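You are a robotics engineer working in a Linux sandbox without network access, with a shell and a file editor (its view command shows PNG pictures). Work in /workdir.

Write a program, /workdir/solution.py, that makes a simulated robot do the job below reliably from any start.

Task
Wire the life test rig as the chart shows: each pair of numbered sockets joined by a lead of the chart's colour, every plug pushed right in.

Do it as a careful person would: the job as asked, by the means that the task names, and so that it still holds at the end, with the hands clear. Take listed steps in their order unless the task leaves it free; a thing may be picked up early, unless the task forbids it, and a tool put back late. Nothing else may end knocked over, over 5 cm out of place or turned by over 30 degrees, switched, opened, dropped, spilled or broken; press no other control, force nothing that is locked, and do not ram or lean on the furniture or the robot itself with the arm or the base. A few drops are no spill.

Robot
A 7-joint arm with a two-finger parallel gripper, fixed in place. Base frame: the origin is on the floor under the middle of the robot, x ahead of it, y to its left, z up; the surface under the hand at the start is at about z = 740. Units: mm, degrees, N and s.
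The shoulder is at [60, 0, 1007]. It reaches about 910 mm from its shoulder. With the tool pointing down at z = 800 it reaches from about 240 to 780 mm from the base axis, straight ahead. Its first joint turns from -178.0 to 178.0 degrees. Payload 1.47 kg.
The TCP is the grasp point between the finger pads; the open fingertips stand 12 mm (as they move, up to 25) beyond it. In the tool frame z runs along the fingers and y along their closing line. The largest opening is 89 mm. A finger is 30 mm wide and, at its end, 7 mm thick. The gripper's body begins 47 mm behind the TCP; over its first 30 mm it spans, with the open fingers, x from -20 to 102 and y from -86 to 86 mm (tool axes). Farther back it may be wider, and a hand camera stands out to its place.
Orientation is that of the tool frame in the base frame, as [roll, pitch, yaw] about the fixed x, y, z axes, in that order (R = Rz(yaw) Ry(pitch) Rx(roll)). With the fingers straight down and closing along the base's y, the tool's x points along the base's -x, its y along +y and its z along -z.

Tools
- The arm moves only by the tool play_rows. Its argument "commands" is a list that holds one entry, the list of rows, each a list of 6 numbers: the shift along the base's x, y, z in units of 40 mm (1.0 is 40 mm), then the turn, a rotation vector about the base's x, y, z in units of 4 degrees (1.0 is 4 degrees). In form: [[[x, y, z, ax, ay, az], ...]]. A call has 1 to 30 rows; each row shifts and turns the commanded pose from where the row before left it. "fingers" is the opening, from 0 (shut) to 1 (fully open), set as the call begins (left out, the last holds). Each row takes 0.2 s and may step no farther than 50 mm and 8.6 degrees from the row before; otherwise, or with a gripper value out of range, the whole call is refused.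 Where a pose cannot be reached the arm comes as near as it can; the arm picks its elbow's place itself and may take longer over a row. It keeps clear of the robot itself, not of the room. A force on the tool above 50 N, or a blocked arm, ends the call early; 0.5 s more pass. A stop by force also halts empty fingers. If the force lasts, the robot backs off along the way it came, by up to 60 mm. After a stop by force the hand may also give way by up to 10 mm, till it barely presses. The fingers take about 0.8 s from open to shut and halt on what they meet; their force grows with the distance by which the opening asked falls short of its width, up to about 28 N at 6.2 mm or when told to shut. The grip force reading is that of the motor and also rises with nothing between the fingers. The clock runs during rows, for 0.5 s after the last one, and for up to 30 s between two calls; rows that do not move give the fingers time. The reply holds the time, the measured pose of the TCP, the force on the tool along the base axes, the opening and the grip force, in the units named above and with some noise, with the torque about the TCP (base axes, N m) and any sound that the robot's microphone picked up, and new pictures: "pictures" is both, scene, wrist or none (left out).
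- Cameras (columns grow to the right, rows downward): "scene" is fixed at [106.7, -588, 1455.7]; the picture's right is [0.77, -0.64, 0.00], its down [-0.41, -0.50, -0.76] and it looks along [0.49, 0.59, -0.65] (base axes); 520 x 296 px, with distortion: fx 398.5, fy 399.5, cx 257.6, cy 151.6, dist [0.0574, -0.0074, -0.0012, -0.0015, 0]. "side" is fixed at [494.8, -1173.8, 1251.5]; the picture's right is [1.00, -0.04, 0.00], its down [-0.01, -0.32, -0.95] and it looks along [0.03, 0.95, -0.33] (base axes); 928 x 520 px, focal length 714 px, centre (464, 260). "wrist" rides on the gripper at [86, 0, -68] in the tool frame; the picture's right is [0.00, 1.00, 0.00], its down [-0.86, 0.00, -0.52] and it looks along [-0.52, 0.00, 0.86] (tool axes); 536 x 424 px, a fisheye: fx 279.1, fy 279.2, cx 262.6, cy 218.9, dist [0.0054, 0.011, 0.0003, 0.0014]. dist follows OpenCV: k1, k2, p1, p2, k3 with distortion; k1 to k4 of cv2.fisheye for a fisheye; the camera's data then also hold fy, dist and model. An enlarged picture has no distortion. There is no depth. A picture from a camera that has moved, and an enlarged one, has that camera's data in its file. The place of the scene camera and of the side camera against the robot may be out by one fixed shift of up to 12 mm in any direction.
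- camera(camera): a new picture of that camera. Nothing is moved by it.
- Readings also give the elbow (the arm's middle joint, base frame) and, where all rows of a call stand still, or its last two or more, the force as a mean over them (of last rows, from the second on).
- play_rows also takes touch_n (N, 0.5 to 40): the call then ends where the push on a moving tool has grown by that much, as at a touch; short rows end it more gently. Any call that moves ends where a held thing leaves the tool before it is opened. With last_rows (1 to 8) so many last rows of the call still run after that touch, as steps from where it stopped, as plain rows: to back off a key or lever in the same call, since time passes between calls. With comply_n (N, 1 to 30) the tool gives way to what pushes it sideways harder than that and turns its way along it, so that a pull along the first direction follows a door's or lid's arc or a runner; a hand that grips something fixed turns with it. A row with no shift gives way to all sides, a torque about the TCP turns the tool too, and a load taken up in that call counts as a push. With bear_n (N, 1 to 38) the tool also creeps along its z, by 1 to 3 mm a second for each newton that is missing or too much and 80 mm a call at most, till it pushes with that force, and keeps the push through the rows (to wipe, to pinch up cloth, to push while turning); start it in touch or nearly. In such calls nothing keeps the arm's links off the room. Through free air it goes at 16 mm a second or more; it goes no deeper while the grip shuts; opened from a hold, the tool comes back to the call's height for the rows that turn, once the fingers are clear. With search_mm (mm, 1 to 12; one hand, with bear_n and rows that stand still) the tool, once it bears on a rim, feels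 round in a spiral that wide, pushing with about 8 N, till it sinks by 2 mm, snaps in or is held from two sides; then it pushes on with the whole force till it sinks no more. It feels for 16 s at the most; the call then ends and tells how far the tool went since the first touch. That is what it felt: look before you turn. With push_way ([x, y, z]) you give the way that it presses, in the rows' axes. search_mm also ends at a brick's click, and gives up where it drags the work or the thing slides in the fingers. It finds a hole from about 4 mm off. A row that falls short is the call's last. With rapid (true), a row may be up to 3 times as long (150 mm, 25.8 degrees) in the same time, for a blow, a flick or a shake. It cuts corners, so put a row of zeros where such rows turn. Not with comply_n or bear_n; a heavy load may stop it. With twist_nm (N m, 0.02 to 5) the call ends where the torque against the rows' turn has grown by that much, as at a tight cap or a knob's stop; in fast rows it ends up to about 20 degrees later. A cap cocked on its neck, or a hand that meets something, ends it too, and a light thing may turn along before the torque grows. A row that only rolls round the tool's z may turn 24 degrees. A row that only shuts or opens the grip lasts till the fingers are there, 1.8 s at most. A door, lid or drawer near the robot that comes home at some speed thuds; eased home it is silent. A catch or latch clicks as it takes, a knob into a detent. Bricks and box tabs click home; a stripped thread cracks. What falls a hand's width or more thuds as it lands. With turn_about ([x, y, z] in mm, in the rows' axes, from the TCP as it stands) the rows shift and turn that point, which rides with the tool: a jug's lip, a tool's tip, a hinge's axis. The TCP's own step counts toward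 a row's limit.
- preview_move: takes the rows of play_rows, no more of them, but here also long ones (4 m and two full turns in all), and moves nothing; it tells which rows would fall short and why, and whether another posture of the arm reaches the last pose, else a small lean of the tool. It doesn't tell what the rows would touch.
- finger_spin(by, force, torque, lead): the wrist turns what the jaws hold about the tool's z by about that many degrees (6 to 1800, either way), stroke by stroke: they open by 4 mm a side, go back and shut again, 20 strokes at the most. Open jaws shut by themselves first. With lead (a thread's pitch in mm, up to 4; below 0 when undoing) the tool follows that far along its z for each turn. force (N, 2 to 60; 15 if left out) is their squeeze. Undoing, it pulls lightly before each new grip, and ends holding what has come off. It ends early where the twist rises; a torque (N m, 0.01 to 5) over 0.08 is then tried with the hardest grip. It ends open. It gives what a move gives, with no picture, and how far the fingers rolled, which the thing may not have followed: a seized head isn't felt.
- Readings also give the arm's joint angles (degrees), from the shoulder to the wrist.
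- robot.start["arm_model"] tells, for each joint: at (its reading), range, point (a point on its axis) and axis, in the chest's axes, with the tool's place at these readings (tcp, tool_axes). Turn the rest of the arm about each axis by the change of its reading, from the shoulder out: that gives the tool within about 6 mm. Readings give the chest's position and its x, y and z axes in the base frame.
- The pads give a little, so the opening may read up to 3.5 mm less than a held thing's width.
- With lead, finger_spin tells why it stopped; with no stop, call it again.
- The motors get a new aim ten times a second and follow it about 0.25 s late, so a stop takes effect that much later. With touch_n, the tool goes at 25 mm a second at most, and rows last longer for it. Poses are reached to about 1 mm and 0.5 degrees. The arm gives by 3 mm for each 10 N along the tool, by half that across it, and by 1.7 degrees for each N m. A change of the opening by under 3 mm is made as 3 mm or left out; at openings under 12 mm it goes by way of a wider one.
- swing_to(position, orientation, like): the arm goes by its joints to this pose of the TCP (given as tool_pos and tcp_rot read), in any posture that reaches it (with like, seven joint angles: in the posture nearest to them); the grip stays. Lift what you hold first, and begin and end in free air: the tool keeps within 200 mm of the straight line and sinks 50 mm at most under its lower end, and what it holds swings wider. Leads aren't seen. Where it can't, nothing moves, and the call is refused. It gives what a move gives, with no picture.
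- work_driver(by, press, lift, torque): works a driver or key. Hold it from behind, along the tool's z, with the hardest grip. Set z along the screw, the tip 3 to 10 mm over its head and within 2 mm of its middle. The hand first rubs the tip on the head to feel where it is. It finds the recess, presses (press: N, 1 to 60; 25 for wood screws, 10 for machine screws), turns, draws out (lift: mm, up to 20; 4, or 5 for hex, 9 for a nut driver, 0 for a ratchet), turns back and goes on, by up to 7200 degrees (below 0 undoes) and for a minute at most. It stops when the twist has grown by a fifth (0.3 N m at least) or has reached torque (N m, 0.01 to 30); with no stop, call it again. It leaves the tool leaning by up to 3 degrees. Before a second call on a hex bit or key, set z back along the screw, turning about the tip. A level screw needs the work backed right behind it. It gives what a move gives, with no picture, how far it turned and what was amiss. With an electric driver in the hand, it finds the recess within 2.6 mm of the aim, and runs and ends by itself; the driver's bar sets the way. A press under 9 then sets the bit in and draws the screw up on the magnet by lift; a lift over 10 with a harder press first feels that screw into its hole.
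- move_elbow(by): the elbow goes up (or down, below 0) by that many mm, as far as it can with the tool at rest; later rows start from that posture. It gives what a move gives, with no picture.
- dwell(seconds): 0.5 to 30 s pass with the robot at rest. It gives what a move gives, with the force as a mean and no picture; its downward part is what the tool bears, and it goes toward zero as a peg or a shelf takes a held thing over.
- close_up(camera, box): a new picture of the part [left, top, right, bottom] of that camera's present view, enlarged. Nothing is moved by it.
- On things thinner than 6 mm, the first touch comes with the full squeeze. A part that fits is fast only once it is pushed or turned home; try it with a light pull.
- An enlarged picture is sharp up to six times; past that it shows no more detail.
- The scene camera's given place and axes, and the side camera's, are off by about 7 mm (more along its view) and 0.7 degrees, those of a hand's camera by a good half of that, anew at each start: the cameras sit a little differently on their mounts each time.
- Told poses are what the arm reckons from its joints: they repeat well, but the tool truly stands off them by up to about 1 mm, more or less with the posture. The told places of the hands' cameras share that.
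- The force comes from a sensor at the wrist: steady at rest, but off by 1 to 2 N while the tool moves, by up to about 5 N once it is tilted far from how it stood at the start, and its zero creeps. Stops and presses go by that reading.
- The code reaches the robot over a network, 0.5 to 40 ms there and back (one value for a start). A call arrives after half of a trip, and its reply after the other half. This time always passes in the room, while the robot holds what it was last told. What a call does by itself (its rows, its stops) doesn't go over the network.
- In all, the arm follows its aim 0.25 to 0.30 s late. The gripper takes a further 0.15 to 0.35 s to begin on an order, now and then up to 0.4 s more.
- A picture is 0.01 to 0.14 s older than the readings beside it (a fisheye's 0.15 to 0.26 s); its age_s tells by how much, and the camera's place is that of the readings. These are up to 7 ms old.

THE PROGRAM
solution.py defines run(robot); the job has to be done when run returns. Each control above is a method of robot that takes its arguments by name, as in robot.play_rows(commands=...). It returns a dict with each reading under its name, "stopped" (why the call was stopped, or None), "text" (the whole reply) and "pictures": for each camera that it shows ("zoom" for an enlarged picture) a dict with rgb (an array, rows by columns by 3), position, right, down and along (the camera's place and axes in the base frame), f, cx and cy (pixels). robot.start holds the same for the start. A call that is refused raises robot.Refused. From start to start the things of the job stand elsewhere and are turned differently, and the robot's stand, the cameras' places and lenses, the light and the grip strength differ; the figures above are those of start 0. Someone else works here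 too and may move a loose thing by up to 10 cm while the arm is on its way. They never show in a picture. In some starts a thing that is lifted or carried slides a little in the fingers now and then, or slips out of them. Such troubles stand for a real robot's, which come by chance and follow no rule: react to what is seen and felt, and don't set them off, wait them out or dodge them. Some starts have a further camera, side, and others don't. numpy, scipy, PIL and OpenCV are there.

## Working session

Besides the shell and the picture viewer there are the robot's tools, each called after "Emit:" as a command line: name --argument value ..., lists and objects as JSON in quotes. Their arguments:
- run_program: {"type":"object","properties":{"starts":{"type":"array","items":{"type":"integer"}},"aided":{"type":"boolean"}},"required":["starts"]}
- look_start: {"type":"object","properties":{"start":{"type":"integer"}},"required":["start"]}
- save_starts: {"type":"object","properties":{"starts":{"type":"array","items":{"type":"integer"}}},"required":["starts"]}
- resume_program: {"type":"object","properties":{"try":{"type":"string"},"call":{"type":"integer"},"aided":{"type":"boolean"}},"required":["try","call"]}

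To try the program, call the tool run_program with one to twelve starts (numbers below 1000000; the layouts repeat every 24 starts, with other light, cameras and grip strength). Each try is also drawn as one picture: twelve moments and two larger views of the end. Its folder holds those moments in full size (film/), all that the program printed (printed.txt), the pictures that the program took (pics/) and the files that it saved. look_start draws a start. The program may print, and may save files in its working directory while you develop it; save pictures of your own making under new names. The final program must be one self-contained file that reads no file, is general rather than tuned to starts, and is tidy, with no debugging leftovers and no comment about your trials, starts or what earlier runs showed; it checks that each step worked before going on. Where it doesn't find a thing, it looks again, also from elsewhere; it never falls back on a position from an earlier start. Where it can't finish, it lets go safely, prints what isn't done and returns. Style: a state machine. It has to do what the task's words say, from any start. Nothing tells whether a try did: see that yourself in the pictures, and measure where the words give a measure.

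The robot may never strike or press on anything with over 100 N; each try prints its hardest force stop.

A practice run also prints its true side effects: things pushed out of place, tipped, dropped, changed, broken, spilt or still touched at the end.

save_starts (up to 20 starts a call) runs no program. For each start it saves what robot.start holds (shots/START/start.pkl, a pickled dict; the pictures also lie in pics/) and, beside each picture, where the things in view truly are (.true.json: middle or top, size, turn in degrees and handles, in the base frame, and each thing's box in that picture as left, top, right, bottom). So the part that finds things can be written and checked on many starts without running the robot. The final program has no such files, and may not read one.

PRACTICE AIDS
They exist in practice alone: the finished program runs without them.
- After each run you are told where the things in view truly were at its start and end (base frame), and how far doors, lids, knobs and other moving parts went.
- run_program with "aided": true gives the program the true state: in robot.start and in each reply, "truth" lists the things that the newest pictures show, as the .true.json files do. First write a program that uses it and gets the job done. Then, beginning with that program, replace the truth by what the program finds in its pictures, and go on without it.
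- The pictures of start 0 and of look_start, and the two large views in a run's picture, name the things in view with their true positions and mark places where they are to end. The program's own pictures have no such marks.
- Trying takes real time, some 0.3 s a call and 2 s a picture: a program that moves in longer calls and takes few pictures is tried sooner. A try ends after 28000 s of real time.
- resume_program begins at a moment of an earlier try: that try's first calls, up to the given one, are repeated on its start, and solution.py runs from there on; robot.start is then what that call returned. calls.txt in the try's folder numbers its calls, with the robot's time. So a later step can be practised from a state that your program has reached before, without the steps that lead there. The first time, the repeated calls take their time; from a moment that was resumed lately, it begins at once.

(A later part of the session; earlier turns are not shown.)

View /workdir/dev/m_wrist_0.png

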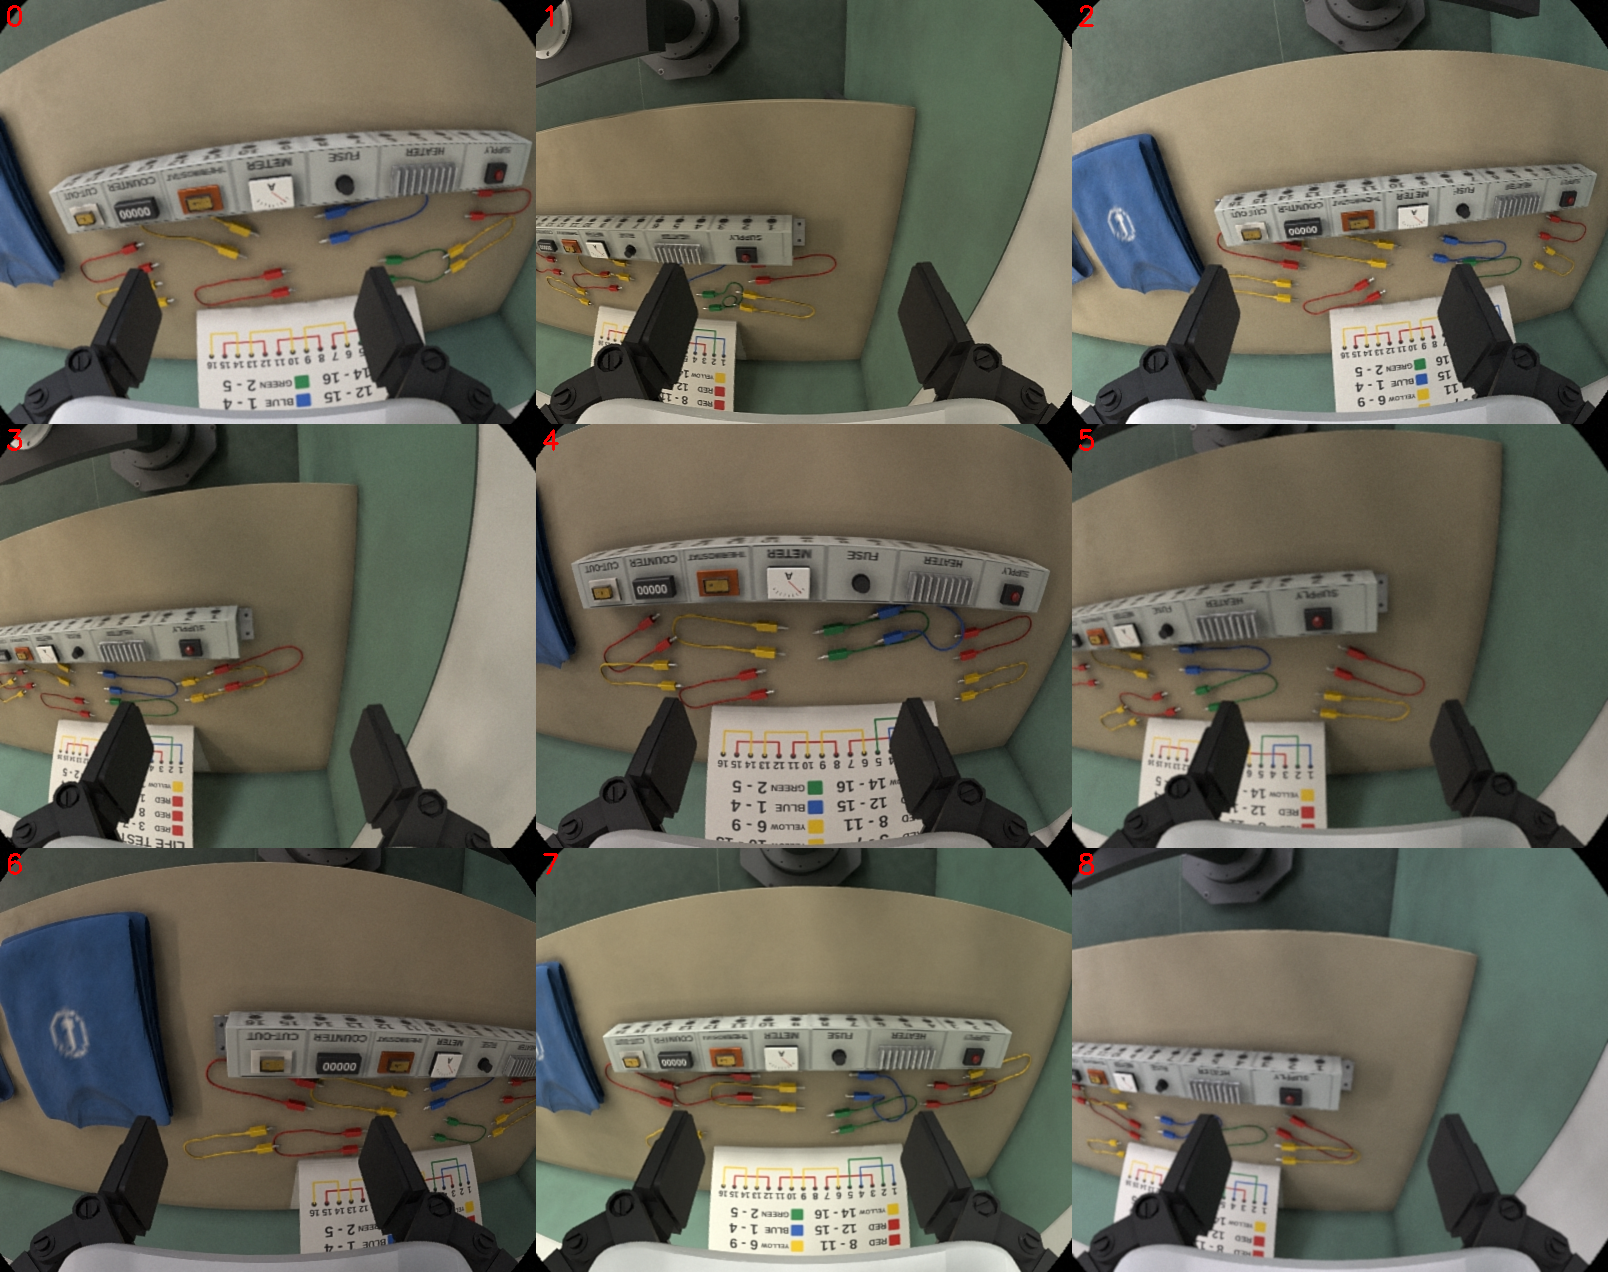

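View /workdir/dev/m_scene_0.png

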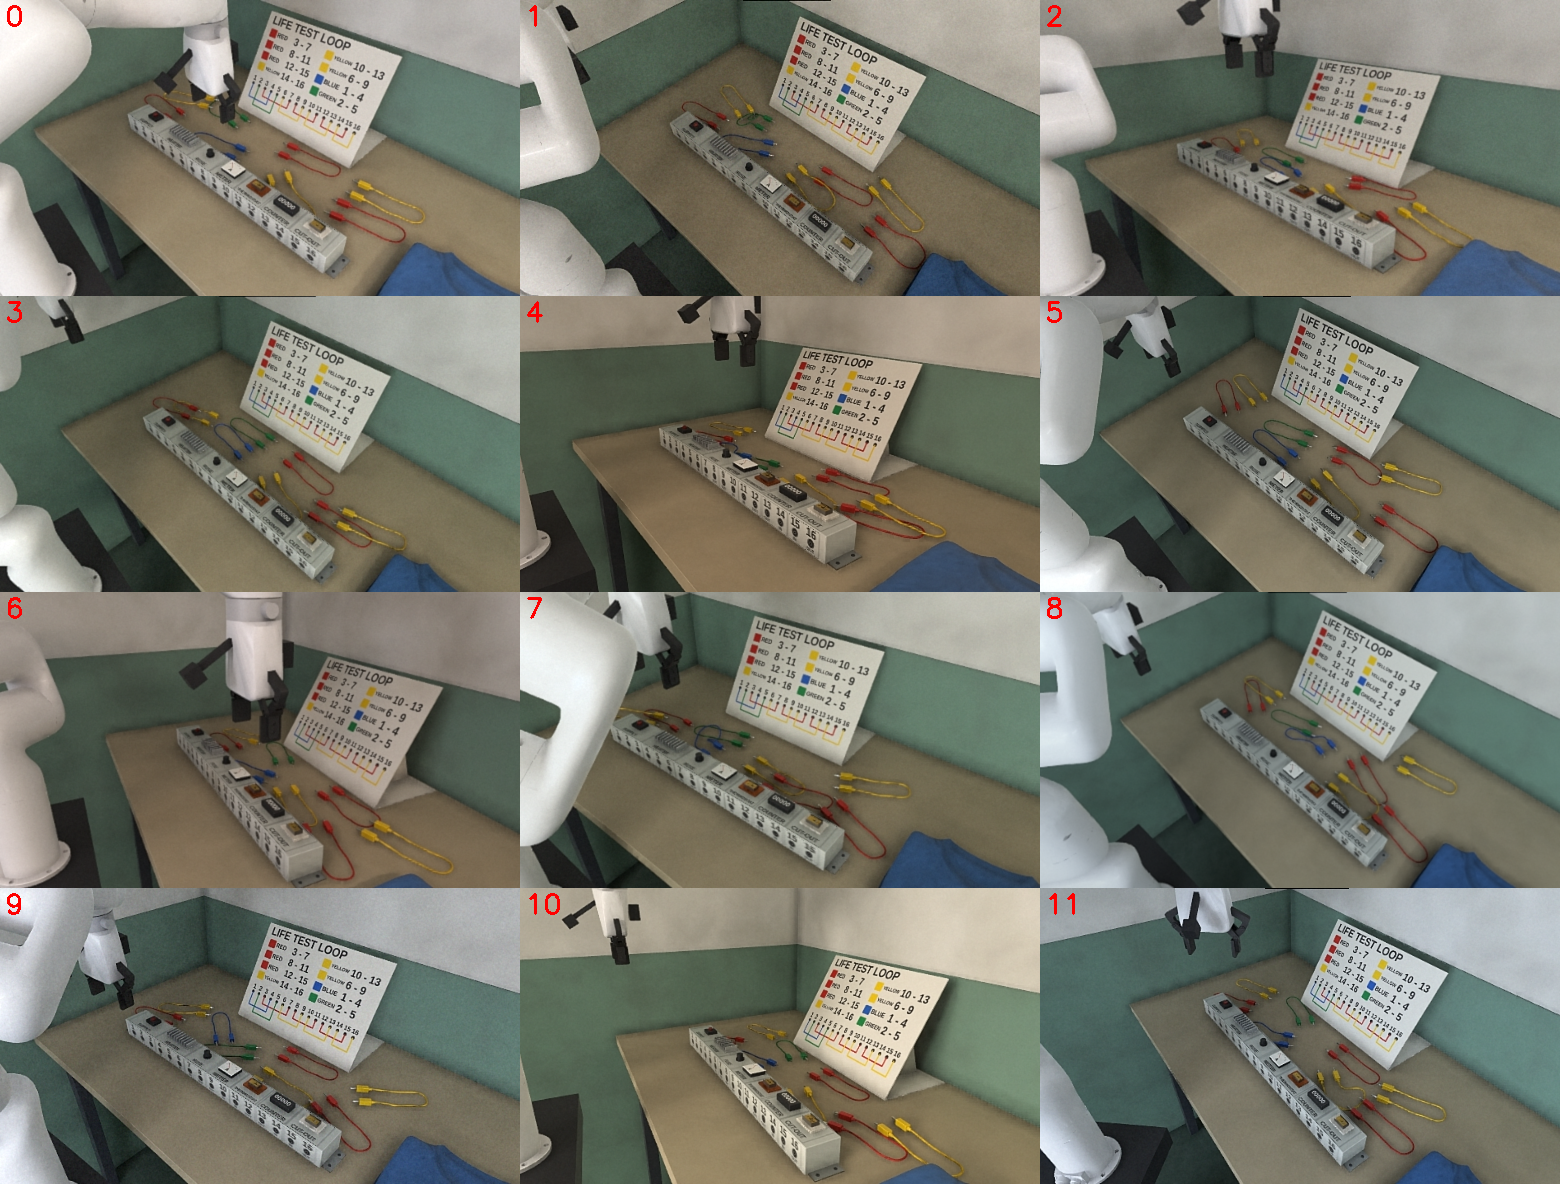

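View /workdir/dev/m_scene_1.png

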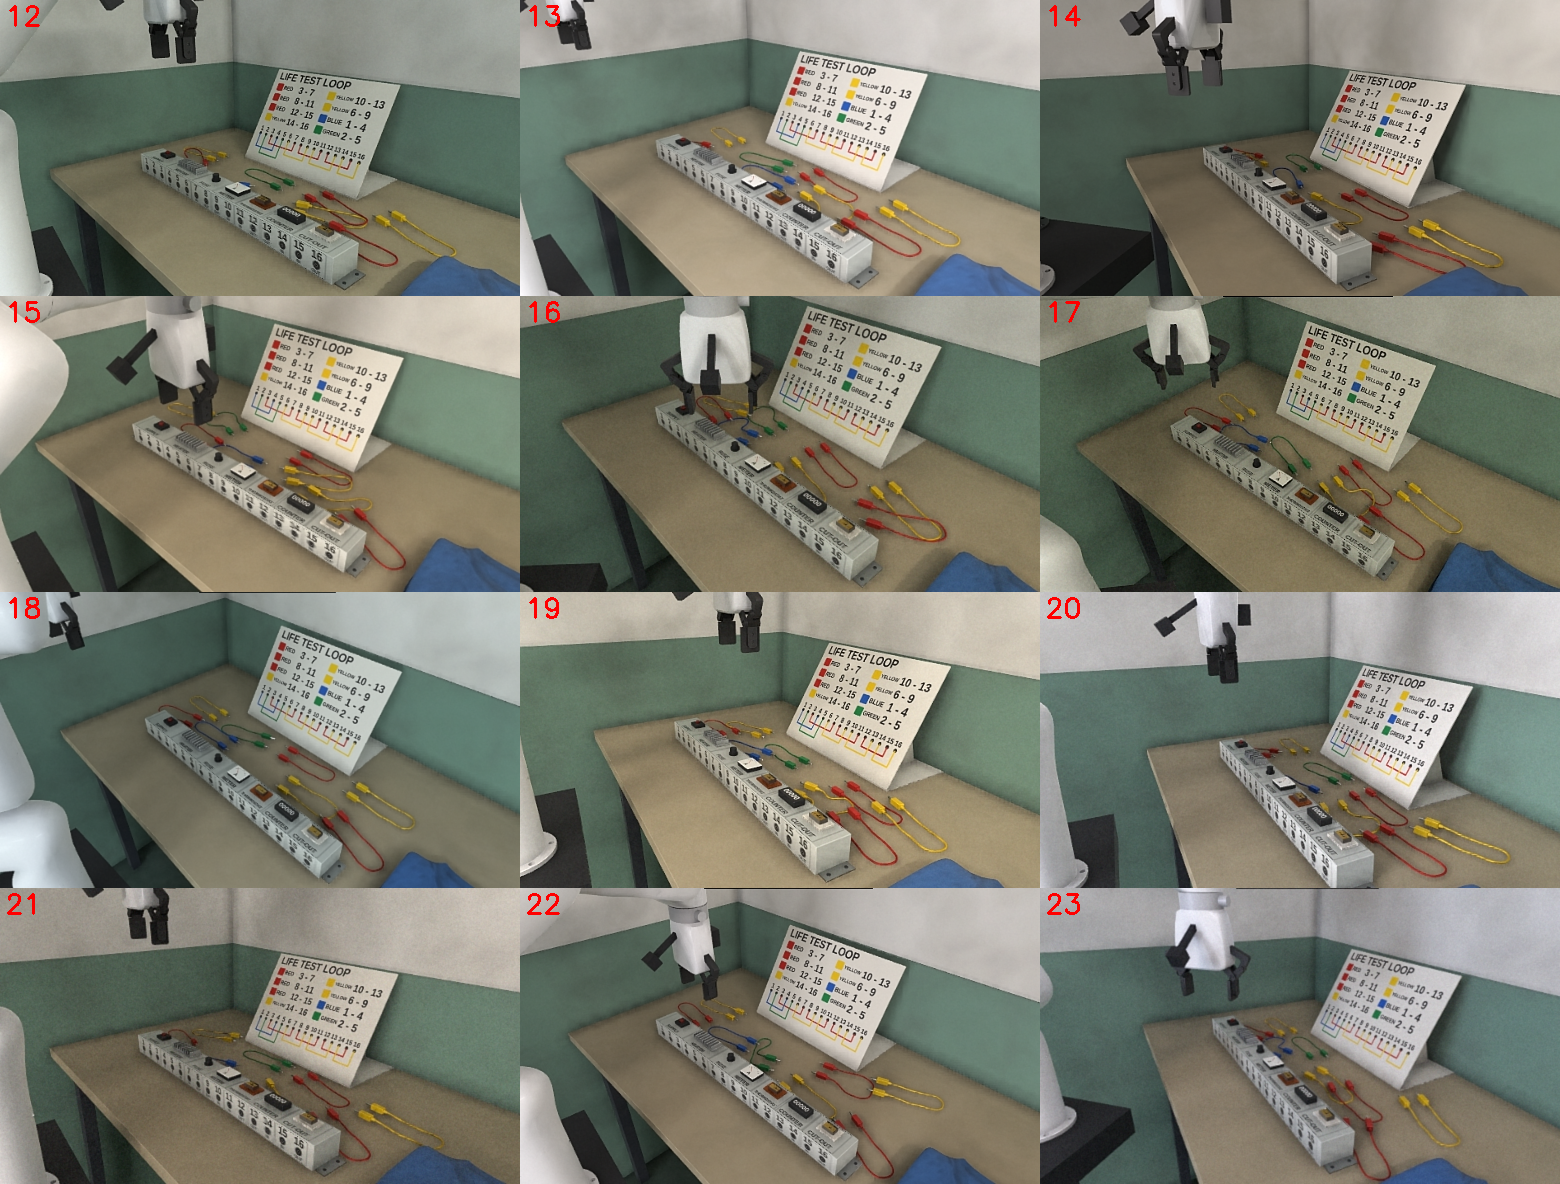

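View /workdir/dev/m_wrist_1.png

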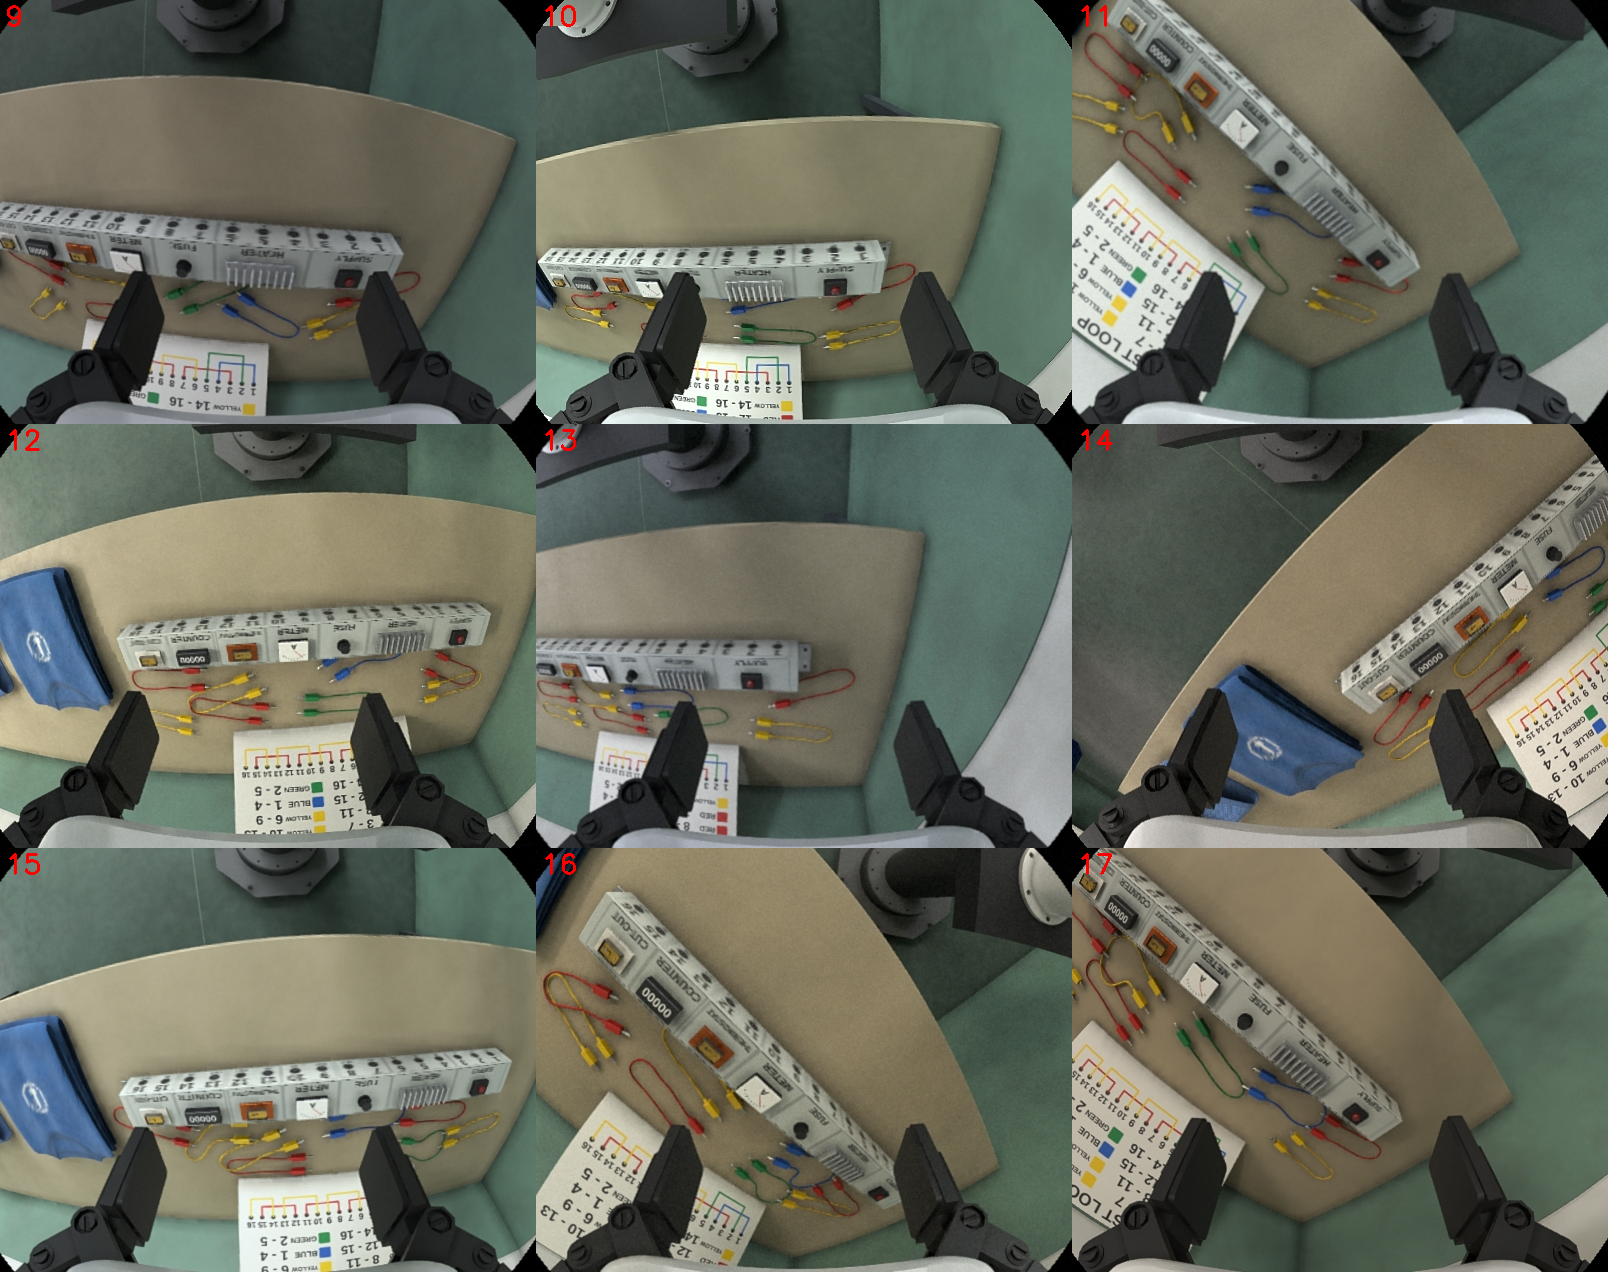

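```bash
cd /workdir; python3 - <<'E'
import json,glob
for s in range(24):
    T={}
    for f in glob.glob(f'shots/{s}/pics/*.true.json'):
        for t in json.load(open(f))['things']:
            T[(t['name'],tuple(t['centre']))]=t
    if s<2:
        for k,t in T.items(): print({a:b for a,b in t.items() if a!='box'})
    print(s,len(T),sorted(set(k[0] for k in T)))
E
```

```text
{'name': 'red test lead', 'centre': [555.0, 446.0, 743.0], 'corners': [[581.0, 378.0, 746.0], [565.0, 502.0, 742.0], [535.0, 497.0, 742.0], [535.0, 376.0, 746.0]], 'top_z': 746.0}
{'name': 'red plug', 'centre': [536.0, 346.0, 746.0], 'size': [13.0, 13.0, 46.0], 'yaw': -178.0, 'tilt': 90, 'foot_top_z': [740.0, 753.0]}
{'name': 'red plug', 'centre': [582.0, 348.0, 746.0], 'size': [13.0, 13.0, 46.0], 'yaw': -178.0, 'tilt': 90, 'foot_top_z': [740.0, 753.0]}
{'name': 'red test lead', 'centre': [736.0, -84.0, 743.0], 'corners': [[735.0, -140.0, 742.0], [770.0, -128.0, 742.0], [738.0, -10.0, 746.0], [694.0, -23.0, 746.0]], 'top_z': 746.0}
{'name': 'red plug', 'centre': [686.0, 6.0, 746.0], 'size': [13.0, 13.0, 46.0], 'yaw': 16.0, 'tilt': 90, 'foot_top_z': [740.0, 753.0]}
{'name': 'red plug', 'centre': [730.0, 18.0, 746.0], 'size': [13.0, 13.0, 46.0], 'yaw': 16.0, 'tilt': 90, 'foot_top_z': [740.0, 753.0]}
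{'name': 'red test lead', 'centre': [688.0, -314.0, 743.0], 'corners': [[689.0, -368.0, 742.0], [721.0, -359.0, 742.0], [686.0, -241.0, 746.0], [643.0, -257.0, 746.0]], 'top_z': 746.0}
{'name': 'red plug', 'centre': [632.0, -229.0, 746.0], 'size': [13.0, 13.0, 46.0], 'yaw': 20.0, 'tilt': 90, 'foot_top_z': [740.0, 753.0]}
{'name': 'red plug', 'centre': [676.0, -213.0, 746.0], 'size': [13.0, 13.0, 46.0], 'yaw': 20.0, 'tilt': 90, 'foot_top_z': [740.0, 753.0]}
{'name': 'yellow test lead', 'centre': [630.0, 428.0, 743.0], 'corners': [[645.0, 356.0, 746.0], [685.0, 379.0, 746.0], [617.0, 483.0, 742.0], [589.0, 471.0, 742.0]], 'top_z': 746.0}
{'name': 'yellow plug', 'centre': [661.0, 330.0, 746.0], 'size': [13.0, 13.0, 46.0], 'yaw': -150.0, 'tilt': 90, 'foot_top_z': [740.0, 753.0]}
{'name': 'yellow plug', 'centre': [700.0, 353.0, 746.0], 'size': [13.0, 13.0, 46.0], 'yaw': -150.0, 'tilt': 90, 'foot_top_z': [740.0, 753.0]}
{'name': 'yellow test lead', 'centre': [592.0, -147.0, 743.0], 'corners': [[598.0, -205.0, 742.0], [629.0, -91.0, 746.0], [588.0, -71.0, 746.0], [567.0, -193.0, 742.0]], 'top_z': 746.0}
{'name': 'yellow plug', 'centre': [601.0, -44.0, 746.0], 'size': [13.0, 13.0, 46.0], 'yaw': -26.0, 'tilt': 90, 'foot_top_z': [740.0, 753.0]}
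{'name': 'yellow plug', 'centre': [643.0, -64.0, 746.0], 'size': [13.0, 13.0, 46.0], 'yaw': -26.0, 'tilt': 90, 'foot_top_z': [740.0, 753.0]}
{'name': 'yellow test lead', 'centre': [768.0, -307.0, 743.0], 'corners': [[767.0, -363.0, 742.0], [803.0, -352.0, 742.0], [771.0, -234.0, 746.0], [726.0, -247.0, 746.0]], 'top_z': 746.0}
0 16 ['red plug', 'red test lead', 'yellow plug', 'yellow test lead']
{'name': 'red test lead', 'centre': [577.0, 461.0, 743.0], 'corners': [[563.0, 389.0, 746.0], [608.0, 395.0, 746.0], [582.0, 517.0, 742.0], [552.0, 509.0, 742.0]], 'top_z': 746.0}
{'name': 'red plug', 'centre': [566.0, 359.0, 746.0], 'size': [13.0, 13.0, 46.0], 'yaw': -173.0, 'tilt': 90, 'foot_top_z': [740.0, 753.0]}
{'name': 'red plug', 'centre': [612.0, 365.0, 746.0], 'size': [13.0, 13.0, 46.0], 'yaw': -173.0, 'tilt': 90, 'foot_top_z': [740.0, 753.0]}
{'name': 'red test lead', 'centre': [658.0, -118.0, 743.0], 'corners': [[649.0, -174.0, 742.0], [686.0, -167.0, 742.0], [671.0, -46.0, 746.0], [625.0, -53.0, 746.0]], 'top_z': 746.0}
{'name': 'red plug', 'centre': [621.0, -23.0, 746.0], 'size': [13.0, 13.0, 46.0], 'yaw': 8.0, 'tilt': 90, 'foot_top_z': [740.0, 753.0]}
{'name': 'red plug', 'centre': [667.0, -17.0, 746.0], 'size': [13.0, 13.0, 46.0], 'yaw': 8.0, 'tilt': 90, 'foot_top_z': [740.0, 753.0]}
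{'name': 'red test lead', 'centre': [608.0, -314.0, 743.0], 'corners': [[634.0, -356.0, 742.0], [632.0, -250.0, 746.0], [586.0, -246.0, 746.0], [580.0, -354.0, 742.0]], 'top_z': 746.0}
{'name': 'red plug', 'centre': [588.0, -216.0, 746.0], 'size': [13.0, 13.0, 46.0], 'yaw': -5.0, 'tilt': 90, 'foot_top_z': [740.0, 753.0]}
{'name': 'red plug', 'centre': [634.0, -220.0, 746.0], 'size': [13.0, 13.0, 46.0], 'yaw': -5.0, 'tilt': 90, 'foot_top_z': [740.0, 753.0]}
{'name': 'yellow test lead', 'centre': [704.0, 422.0, 743.0], 'corners': [[706.0, 348.0, 746.0], [735.0, 469.0, 742.0], [708.0, 481.0, 742.0], [662.0, 362.0, 746.0]], 'top_z': 746.0}
{'name': 'yellow plug', 'centre': [653.0, 333.0, 746.0], 'size': [13.0, 13.0, 46.0], 'yaw': 163.0, 'tilt': 90, 'foot_top_z': [740.0, 753.0]}
{'name': 'yellow plug', 'centre': [697.0, 320.0, 746.0], 'size': [13.0, 13.0, 46.0], 'yaw': 163.0, 'tilt': 90, 'foot_top_z': [740.0, 753.0]}
{'name': 'yellow test lead', 'centre': [587.0, -52.0, 747.0], 'corners': [[599.0, -103.0, 746.0], [619.0, 10.0, 747.0], [574.0, 18.0, 746.0], [559.0, -94.0, 743.0]], 'top_z': 757.0}
{'name': 'yellow plug', 'centre': [579.0, 48.0, 746.0], 'size': [13.0, 13.0, 46.0], 'yaw': -11.0, 'tilt': 90, 'foot_top_z': [740.0, 753.0]}
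{'name': 'yellow plug', 'centre': [625.0, 40.0, 747.0], 'size': [13.0, 13.0, 46.0], 'yaw': -11.0, 'tilt': 89, 'foot_top_z': [740.0, 754.0]}
{'name': 'yellow test lead', 'centre': [697.0, -259.0, 743.0], 'corners': [[704.0, -315.0, 742.0], [737.0, -198.0, 746.0], [693.0, -186.0, 746.0], [668.0, -307.0, 742.0]], 'top_z': 746.0}
1 16 ['red plug', 'red test lead', 'yellow plug', 'yellow test lead']
2 16 ['red plug', 'red test lead', 'yellow plug', 'yellow test lead']
3 16 ['red plug', 'red test lead', 'yellow plug', 'yellow test lead']
4 16 ['red plug', 'red test lead', 'yellow plug', 'yellow test lead']
5 16 ['red plug', 'red test lead', 'yellow plug', 'yellow test lead']
6 16 ['red plug', 'red test lead', 'yellow plug', 'yellow test lead']
7 16 ['red plug', 'red test lead', 'yellow plug', 'yellow test lead']
8 16 ['red plug', 'red test lead', 'yellow plug', 'yellow test lead']
9 16 ['red plug', 'red test lead', 'yellow plug', 'yellow test lead']
10 16 ['red plug', 'red test lead', 'yellow plug', 'yellow test lead']
11 16 ['red plug', 'red test lead', 'yellow plug', 'yellow test lead']
12 16 ['red plug', 'red test lead', 'yellow plug', 'yellow test lead']
13 16 ['red plug', 'red test lead', 'yellow plug', 'yellow test lead']
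14 16 ['red plug', 'red test lead', 'yellow plug', 'yellow test lead']
15 16 ['red plug', 'red test lead', 'yellow plug', 'yellow test lead']
16 16 ['red plug', 'red test lead', 'yellow plug', 'yellow test lead']
17 16 ['red plug', 'red test lead', 'yellow plug', 'yellow test lead']
18 16 ['red plug', 'red test lead', 'yellow plug', 'yellow test lead']
19 16 ['red plug', 'red test lead', 'yellow plug', 'yellow test lead']
20 16 ['red plug', 'red test lead', 'yellow plug', 'yellow test lead']
21 16 ['red plug', 'red test lead', 'yellow plug', 'yellow test lead']
22 16 ['red plug', 'red test lead', 'yellow plug', 'yellow test lead']
23 16 ['red plug', 'red test lead', 'yellow plug', 'yellow test lead']
```

```bash
cd /workdir; cat > solution.py <<'E'
import numpy as np, pickle
from scipy.spatial.transform import Rotation as Rot
def Rof(r): return Rot.from_euler('xyz', r['tcp_rot'], degrees=True).as_matrix()
def down(yaw=0, pitch=0):
    R=np.diag([-1.,1,-1])
    return Rot.from_euler('z',yaw,degrees=True).as_matrix()@Rot.from_euler('y',pitch,degrees=True).as_matrix()@R
class A:
    def __init__(s,robot): s.r=robot; s.last=robot.start
    def go(s,p,R,step=40,**k):
        d=np.array(p,float)-s.last['tool_pos']; w=Rot.from_matrix(R@Rof(s.last).T).as_rotvec(degrees=True)
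        n=int(max(1,np.ceil(np.linalg.norm(d)/step),np.ceil(np.linalg.norm(w)/8)))
        rows=[list(np.r_[d/n/40,w/n/4])]*n
        s.last=s.r.play_rows(commands=[rows],**k)
        print(p,s.last['text'])
        return s.last
def run(robot):
    a=A(robot)
    r=a.go([480,0,1000],down(),pictures='wrist')
    r=a.go([380,50,860],down(0,-15),pictures='both')
    z=robot.close_up(camera='wrist',box=[180,100,360,240]); print(z['text']); print({k:(v if k!='rgb' else v.shape) for k,v in z['pictures']['zoom'].items()})
    z=robot.close_up(camera='wrist',box=[0,0,536,424]); print({k:(v if k!='rgb' else v.shape) for k,v in z['pictures']['zoom'].items()})
    r=a.go([430,50,800],down(0,-20),pictures='both')
    z=robot.close_up(camera='wrist',box=[180,100,360,240]); print({k:(v if k!='rgb' else v.shape) for k,v in z['pictures']['zoom'].items()})
    r=a.go([430,50,900],down(0,0))
    r=a.go([690,0,880],down(0,15),pictures='both')
    z=robot.close_up(camera='wrist',box=[180,60,360,200]); print({k:(v if k!='rgb' else v.shape) for k,v in z['pictures']['zoom'].items()})
    robot.camera(camera='side')
    z=robot.close_up(camera='side',box=[400,200,600,420]); print({k:(v if k!='rgb' else v.shape) for k,v in z['pictures']['zoom'].items()})
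    r=a.go([600,50,1000],down(0,-20),pictures='wrist')
    r=a.go([600,50,1000],down(0,-20),pictures='wrist',fingers=0)
    r=a.go([600,50,1000],down(0,-20),pictures='wrist',fingers=0)
    robot.camera(camera='side')
    z=robot.close_up(camera='side',box=[400,30,650,230])
E
```

```text
(no output)
```

Emit:
run_program --starts '[0]'

```text
start 0: the program ran to its end; ended at 11 s after 16 calls; force stops 0; side effects: none; picture: runs/003_start0/film.png
truly, at the start (base frame, mm): red test lead middle [555.0, 446.0, 743.0]; red plug middle [536.0, 346.0, 746.0], turned -178.0 degrees; red plug middle [582.0, 348.0, 746.0], turned -178.0 degrees; red test lead middle [736.0, -84.0, 743.0]; red plug middle [686.0, 6.0, 746.0], turned 16.0 degrees; red plug middle [730.0, 18.0, 746.0], turned 16.0 degrees; red test lead middle [688.0, -314.0, 743.0]; red plug middle [632.0, -229.0, 746.0], turned 20.0 degrees; red plug middle [676.0, -213.0, 746.0], turned 20.0 degrees; yellow test lead middle [630.0, 428.0, 743.0]; yellow plug middle [661.0, 330.0, 746.0], turned -150.0 degrees; yellow plug middle [700.0, 353.0, 746.0], turned -150.0 degrees; yellow test lead middle [592.0, -147.0, 743.0]; yellow plug middle [601.0, -44.0, 746.0], turned -26.0 degrees; yellow plug middle [643.0, -64.0, 746.0], turned -26.0 degrees; yellow test lead middle [768.0, -307.0, 743.0]
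truly, at the end (base frame, mm): red test lead middle [555.0, 446.0, 743.0]; red plug middle [536.0, 346.0, 746.0], turned -178.0 degrees; red plug middle [582.0, 348.0, 746.0], turned -178.0 degrees; red test lead middle [736.0, -84.0, 743.0]; red plug middle [686.0, 6.0, 746.0], turned 16.0 degrees; red plug middle [730.0, 18.0, 746.0], turned 16.0 degrees; red test lead middle [688.0, -314.0, 743.0]; red plug middle [632.0, -229.0, 746.0], turned 20.0 degrees; red plug middle [676.0, -213.0, 746.0], turned 20.0 degrees; yellow test lead middle [630.0, 428.0, 743.0]; yellow plug middle [661.0, 330.0, 746.0], turned -150.0 degrees; yellow plug middle [700.0, 353.0, 746.0], turned -150.0 degrees; yellow test lead middle [592.0, -147.0, 743.0]; yellow plug middle [601.0, -44.0, 746.0], turned -26.0 degrees; yellow plug middle [643.0, -64.0, 746.0], turned -26.0 degrees; yellow test lead middle [768.0, -307.0, 743.0]
141.7, -29.8, 56.5, -148.9]
elbow: [66.2, -124.2, 1276.8]
joints allow a turn about the tool's z of: [350.0, -50.0]
chest position: [-0.0, 0.2, 1007.0]
chest axes: [[1.0, 0.0, 0.0], [0.0, 1.0, 0.0], [0.0, 0.0, 1.0]]
[690, 0, 880] time_s: 7.0
tool_pos: [690.2, -0.2, 880.8]
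tcp_rot: [179.6, -15.0, -179.9]
ft_force: [0.0, -0.4, 0.0]
wrist_torque: [0.07, 0.02, 0.0]
width: 88.9
grip_force: 0.1
joint angles: [161.6, -62.4, -132.0, 44.9, -37.6, 99.3, -166.5]
elbow: [334.1, -50.0, 1111.9]
joints allow a turn about the tool's z of: [350.0, -10.0]
chest position: [-0.0, 0.2, 1007.0]
chest axes: [[1.0, 0.0, 0.0001], [0.0, 1.0, 0.0], [-0.0001, 0.0, 1.0]]
{'position': array([ 6.237e+02, -3.000e-01,  9.680e+02]), 'right': array([-0.0022,  1.    ,  0.006 ]), 'down': array([9.605e-01, 5.000e-04, 2.785e-01]), 'along': array([ 0.2785,  0.0064, -0.9605]), 'f': 712.4, 'cx': 244.0, 'cy': 529.8, 'age_s': 0.18, 'rgb': (536, 536, 3)}
{'position': array([  494.8, -1173.8,  1251.5]), 'right': array([ 0.9994, -0.0359,  0.    ]), 'down': array([-0.0117, -0.3248, -0.9457]), 'along': array([ 0.0339,  0.9451, -0.325 ]), 'f': 1688.4, 'cx': 378.9, 'cy': 141.8, 'age_s': 0.088, 'rgb': (520, 928, 3)}
[600, 50, 1000] time_s: 8.8
tool_pos: [599.8, 49.3, 999.0]
tcp_rot: [-179.7, 20.0, 179.6]
ft_force: [-0.4, -0.1, 0.4]
wrist_torque: [-0.02, -0.03, -0.01]
width: 88.9
grip_force: 0.1
joint angles: [98.3, -20.2, -85.5, 117.6, -33.0, 47.9, -151.1]
elbow: [126.0, -89.1, 1283.1]
joints allow a turn about the tool's z of: [340.0, -40.0]
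chest position: [-0.1, 0.2, 1007.0]
chest axes: [[1.0, 0.0001, 0.0001], [-0.0001, 1.0, 0.0001], [-0.0001, -0.0001, 1.0]]
[600, 50, 1000] time_s: 10.2
tool_pos: [601.0, 51.0, 999.8]
tcp_rot: [-179.8, 19.9, -179.7]
ft_force: [0.2, -0.6, 0.0]
wrist_torque: [0.07, 0.03, 0.01]
width: 0.0
grip_force: 22.4
joint angles: [99.0, -20.6, -86.0, 117.2, -33.0, 48.2, -151.6]
elbow: [127.1, -90.1, 1282.8]
joints allow a turn about the tool's z of: [340.0, -40.0]
chest position: [-0.0, 0.2, 1007.0]
chest axes: [[1.0, 0.0, 0.0], [0.0, 1.0, 0.0], [0.0, 0.0, 1.0]]
[600, 50, 1000] time_s: 11.0
tool_pos: [599.4, 49.1, 999.8]
tcp_rot: [179.9, 20.2, -179.9]
ft_force: [0.5, -0.7, -0.5]
wrist_torque: [0.06, 0.05, 0.01]
width: 0.0
grip_force: 22.4
joint angles: [97.4, -21.0, -84.7, 117.9, -33.3, 47.7, -151.5]
elbow: [125.0, -92.9, 1282.1]
joints allow a turn about the tool's z of: [340.0, -40.0]
chest position: [-0.0, 0.2, 1007.0]
chest axes: [[1.0, 0.0, 0.0], [0.0, 1.0, 0.0], [0.0, 0.0, 1.0]]
```

```bash
cd /workdir; ls -R runs/003_start0; cat runs/003_start0/calls.txt; head -c 5000 runs/003_start0/printed.txt; for f in runs/003_start0/pics/*zoom*.json; do echo $f; cat $f; echo; done
```

```text
runs/003_start0:
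calls.txt
film
film.png
pics
printed.txt
solution.py

runs/003_start0/film:
00_0s.png
01_0s.png
02_2s.png
03_2s.png
04_2s.png
05_4s.png
06_4s.png
07_7s.png
08_7s.png
09_7s.png
10_11s.png
11_11s.png

runs/003_start0/pics:
000_scene.json
000_scene.png
000_side.json
000_side.png
000_wrist.json
000_wrist.png
001_wrist.json
001_wrist.png
002_scene.json
002_scene.png
002_wrist.json
002_wrist.png
003_zoom.json
003_zoom.png
004_zoom.json
004_zoom.png
005_scene.json
005_scene.png
005_wrist.json
005_wrist.png
006_zoom.json
006_zoom.png
008_scene.json
008_scene.png
008_wrist.json
008_wrist.png
009_zoom.json
009_zoom.png
010_side.json
010_side.png
011_zoom.json
011_zoom.png
012_wrist.json
012_wrist.png
013_wrist.json
013_wrist.png
014_wrist.json
014_wrist.png
015_side.json
015_side.png
016_zoom.json
016_zoom.png
1 0.8 s play_rows
2 2.5 s play_rows
3 2.5 s close_up
4 2.6 s close_up
5 3.7 s play_rows
6 3.7 s close_up
7 5.0 s play_rows
8 7.0 s play_rows
9 7.1 s close_up
10 7.1 s camera
11 7.2 s close_up
12 8.8 s play_rows
13 10.2 s play_rows
14 11.0 s play_rows
15 11.1 s camera
16 11.1 s close_up
[480, 0, 1000] time_s: 0.8
tool_pos: [480.7, -0.4, 1000.7]
tcp_rot: [-179.9, 0.0, 179.8]
ft_force: [0.3, -0.2, -0.2]
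wrist_torque: [0.03, 0.03, 0.0]
width: 88.9
grip_force: 0.0
joint angles: [73.2, -26.9, -62.8, 121.5, -25.0, 73.3, -159.0]
elbow: [72.8, -120.2, 1279.0]
joints allow a turn about the tool's z of: [350.0, -40.0]
chest position: [-0.0, 0.2, 1007.0]
chest axes: [[1.0, 0.0, 0.0], [0.0, 1.0, 0.0], [0.0, 0.0, 1.0]]
[380, 50, 860] time_s: 2.5
tool_pos: [379.5, 51.3, 859.6]
tcp_rot: [180.0, 15.1, -180.0]
ft_force: [0.0, 0.3, -0.1]
wrist_torque: [-0.04, -0.03, -0.01]
width: 88.9
grip_force: 0.1
joint angles: [52.5, -38.9, -49.3, 164.4, -52.6, 39.0, -132.6]
elbow: [-4.0, -148.9, 1257.0]
joints allow a turn about the tool's z of: [360.0, -50.0]
chest position: [-0.0, 0.2, 1007.0]
chest axes: [[1.0, 0.0, 0.0], [0.0, 1.0, 0.0], [0.0, 0.0, 1.0]]
2.70 times; it has an f, cx and cy of its own
{'position': array([277.7,  51.5, 901.4]), 'right': array([-3.1e-03,  1.0e+00,  3.0e-04]), 'down': array([0.691 , 0.0019, 0.7229]), 'along': array([ 0.7229,  0.0024, -0.691 ]), 'f': 752.2, 'cx': 244.2, 'cy': 416.2, 'age_s': 0.169, 'rgb': (536, 536, 3)}
{'position': array([277.7,  51.4, 901.4]), 'right': array([-3.1e-03,  1.0e+00,  3.0e-04]), 'down': array([0.6909, 0.0019, 0.723 ]), 'along': array([ 0.723 ,  0.0024, -0.6909]), 'f': 125.0, 'cx': 267.8, 'cy': 267.8, 'age_s': 0.185, 'rgb': (536, 536, 3)}
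[430, 50, 800] time_s: 3.7
tool_pos: [429.9, 49.7, 799.9]
tcp_rot: [-180.0, 19.5, 180.0]
ft_force: [0.5, -0.5, 0.1]
wrist_torque: [0.06, 0.06, 0.02]
width: 88.9
grip_force: 0.1
joint angles: [62.6, -6.5, -64.9, 159.9, -55.8, 5.8, -128.3]
elbow: [96.9, -31.1, 1301.0]
joints allow a turn about the tool's z of: [320.0, -60.0]
chest position: [-0.0, 0.2, 1007.0]
chest axes: [[1.0, 0.0, 0.0], [0.0, 1.0, 0.0], [0.0, 0.0, 1.0]]
{'position': array([325.3,  49.8, 834.2]), 'right': array([-2.e-03,  1.e+00,  2.e-04]), 'down': array([0.6321, 0.0012, 0.7749]), 'along': array([ 0.7749,  0.0017, -0.6321]), 'f': 752.2, 'cx': 244.2, 'cy': 416.2, 'age_s': 0.154, 'rgb': (536, 536, 3)}
[430, 50, 900] time_s: 5.0
tool_pos: [429.7, 50.0, 900.3]
tcp_rot: [-180.0, 0.5, -179.7]
ft_force: [0.1, -0.4, -0.2]
wrist_torque: [0.07, 0.02, -0.01]
width: 88.9
grip_force: 0.0
joint angles: [71.3, -28.2, -60.5, 141.7, -29.8, 56.5, -148.9]
elbow: [66.2, -124.2, 1276.8]
joints allow a turn about the tool's z of: [350.0, -50.0]
chest position: [-0.0, 0.2, 1007.0]
chest axes: [[1.0, 0.0, 0.0], [0.0, 1.0, 0.0], [0.0, 0.0, 1.0]]
[690, 0, 880] time_s: 7.0
tool_pos: [690.2, -0.2, 880.8]
tcp_rot: [179.6, -15.0, -179.9]
ft_force: [0.0, -0.4, 0.0]
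wrist_torque: [0.07, 0.02, 0.0]
width: 88.9
grip_force: 0.1
joint angles: [161.6, -62.4, -132.0, 44.9, -37.6, 99.3, -166.5]
elbow: [334.1, -50.0, 1111.9]
joints allow a turn about the tool's z of: [350.0, -10.0]
chest position: [-0.0, 0.2, 1007.0]
chest axes: [[1.0, 0.0, 0.0001], [0.0, 1.0, 0.0], [-0.0001, 0.0, 1.0]]
{'position': array([ 6.237e+02, -3.000e-01,  9.680e+02]), 'right': array([-0.0022,  1.    ,  0.006 ]), 'down': array([9.605e-01, 5.000e-04, 2.785e-01]), 'along': array([ 0.2785,  0.0064, -0.9605]), 'f': 712.4, 'cx': 244.0, 'cy': 529.8, 'age_s': 0.18, 'rgb': (536, 536, 3)}
{'position': array([  494.8, -1173.8,  1251.5]), 'right': array([ 0.9994, -0.0359,  0.    ]), 'down': array([-0.0117, -0.3248, -0.9457]), 'along': array([ 0.0339,  0.9451, -0.325 ]), 'f': 1688.4, 'cx': 378.9, 'cy': 141.8, 'age_s': 0.088, 'rgb': (520, 928, 3)}
[600, 50, 1000] time_s: 8.8
tool_pos: [599.8, 49.3, 999.0]
tcp_rot: [-179.7, 20.0, 179.6]
ft_force: [-0.4, -0.1, 0.4]
wrist_torque: [-0.02, -0.03, -0.01]
width: 88.9
grip_force: 0.1
joint angles: [98.3, -20.2, -85.5, 117.6, -33.0, 47.9, -151.1]
elbow: [126.0, -89.1, 1283.1]
joints allow a turn about the tool's z of: [340.0, -40.0]
chest position: [-0.1, 0.2, 1007.0]
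chest axes: [[1.0, 0.0001, 0.0001], [-0.0001, 1.0, 0.0001], [-0.0001, -0.0001, 1.0]]
[600, 50, 1000] time_s: 10.2
tool_pos: [601.0, 51.0, 999.8]
tcp_rot: [-179.8, 19.9, -179.7]
ft_force: [0.2, -0.6, 0.0]
wrist_torque: [0.07, 0.03, 0.01]
width: 0.0
grip_force: 22.4
joint angles: [99.0, -20.6, -86.0, 117.2, -33.0, 48.2, -151.6]
elbow: [127.1, -90.1, 1282.8]
joints allow a turn about the tool's z of: [340.0, -40.0]
chest position: [-0.0, 0.2, 1007.0]
chest axes: [[1.0, 0.0, 0.0], [0.0, 1.0, 0.0], [0.0, 0.0, 1.0]]
[600, 50, 1000] time_s: 11.0
tool_pos: [599.4, 49.1, 999.8]
tcp_rot: [179.9, 20.2, -179.9]
ft_force: [0.5, -0.7, -0.5]
wrist_torque: [0.06, 0.05, 0.01]
width: 0.0
grip_force: 22.4
joint angles: [97.4, -21.0, -84.7, 117.9, -33.3, 47.7, -151.5]
elbow: [125.0, -92.9, 1282.1]
joints allow a turn about the tool's z of: [340.0, -40.0]
chest position: [-0.0, 0.2, 1007.0]
chest axes: [[1.0, 0.0, 0.0], [0.0, 1.0, 0.0], [0.0, 0.0, 1.0]]
runs/003_start0/pics/003_zoom.json
{"position": [277.7, 51.5, 901.4], "right": [-0.0031, 1.0, 0.0003], "down": [0.691, 0.0019, 0.7229], "along": [0.7229, 0.0024, -0.691], "f": 752.2, "cx": 244.2, "cy": 416.2, "age_s": 0.169}
runs/003_start0/pics/004_zoom.json
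{"position": [277.7, 51.4, 901.4], "right": [-0.0031, 1.0, 0.0003], "down": [0.6909, 0.0019, 0.723], "along": [0.723, 0.0024, -0.6909], "f": 125.0, "cx": 267.8, "cy": 267.8, "age_s": 0.185}
runs/003_start0/pics/006_zoom.json
{"position": [325.3, 49.8, 834.2], "right": [-0.002, 1.0, 0.0002], "down": [0.6321, 0.0012, 0.7749], "along": [0.7749, 0.0017, -0.6321], "f": 752.2, "cx": 244.2, "cy": 416.2, "age_s": 0.154}
runs/003_start0/pics/009_zoom.json
{"position": [623.7, -0.3, 968.0], "right": [-0.0022, 1.0, 0.006], "down": [0.9605, 0.0005, 0.2785], "along": [0.2785, 0.0064, -0.9605], "f": 712.4, "cx": 244.0, "cy": 529.8, "age_s": 0.18}
runs/003_start0/pics/011_zoom.json
{"position": [494.8, -1173.8, 1251.5], "right": [0.9994, -0.0359, 0.0], "down": [-0.0117, -0.3248, -0.9457], "along": [0.0339, 0.9451, -0.325], "f": 1688.4, "cx": 378.9, "cy": 141.8, "age_s": 0.088}
runs/003_start0/pics/016_zoom.json
{"position": [494.8, -1173.8, 1251.5], "right": [0.9994, -0.0359, 0.0], "down": [-0.0117, -0.3248, -0.9457], "along": [0.0339, 0.9451, -0.325], "f": 1857.3, "cx": 305.4, "cy": 598.0, "age_s": 0.063}
```

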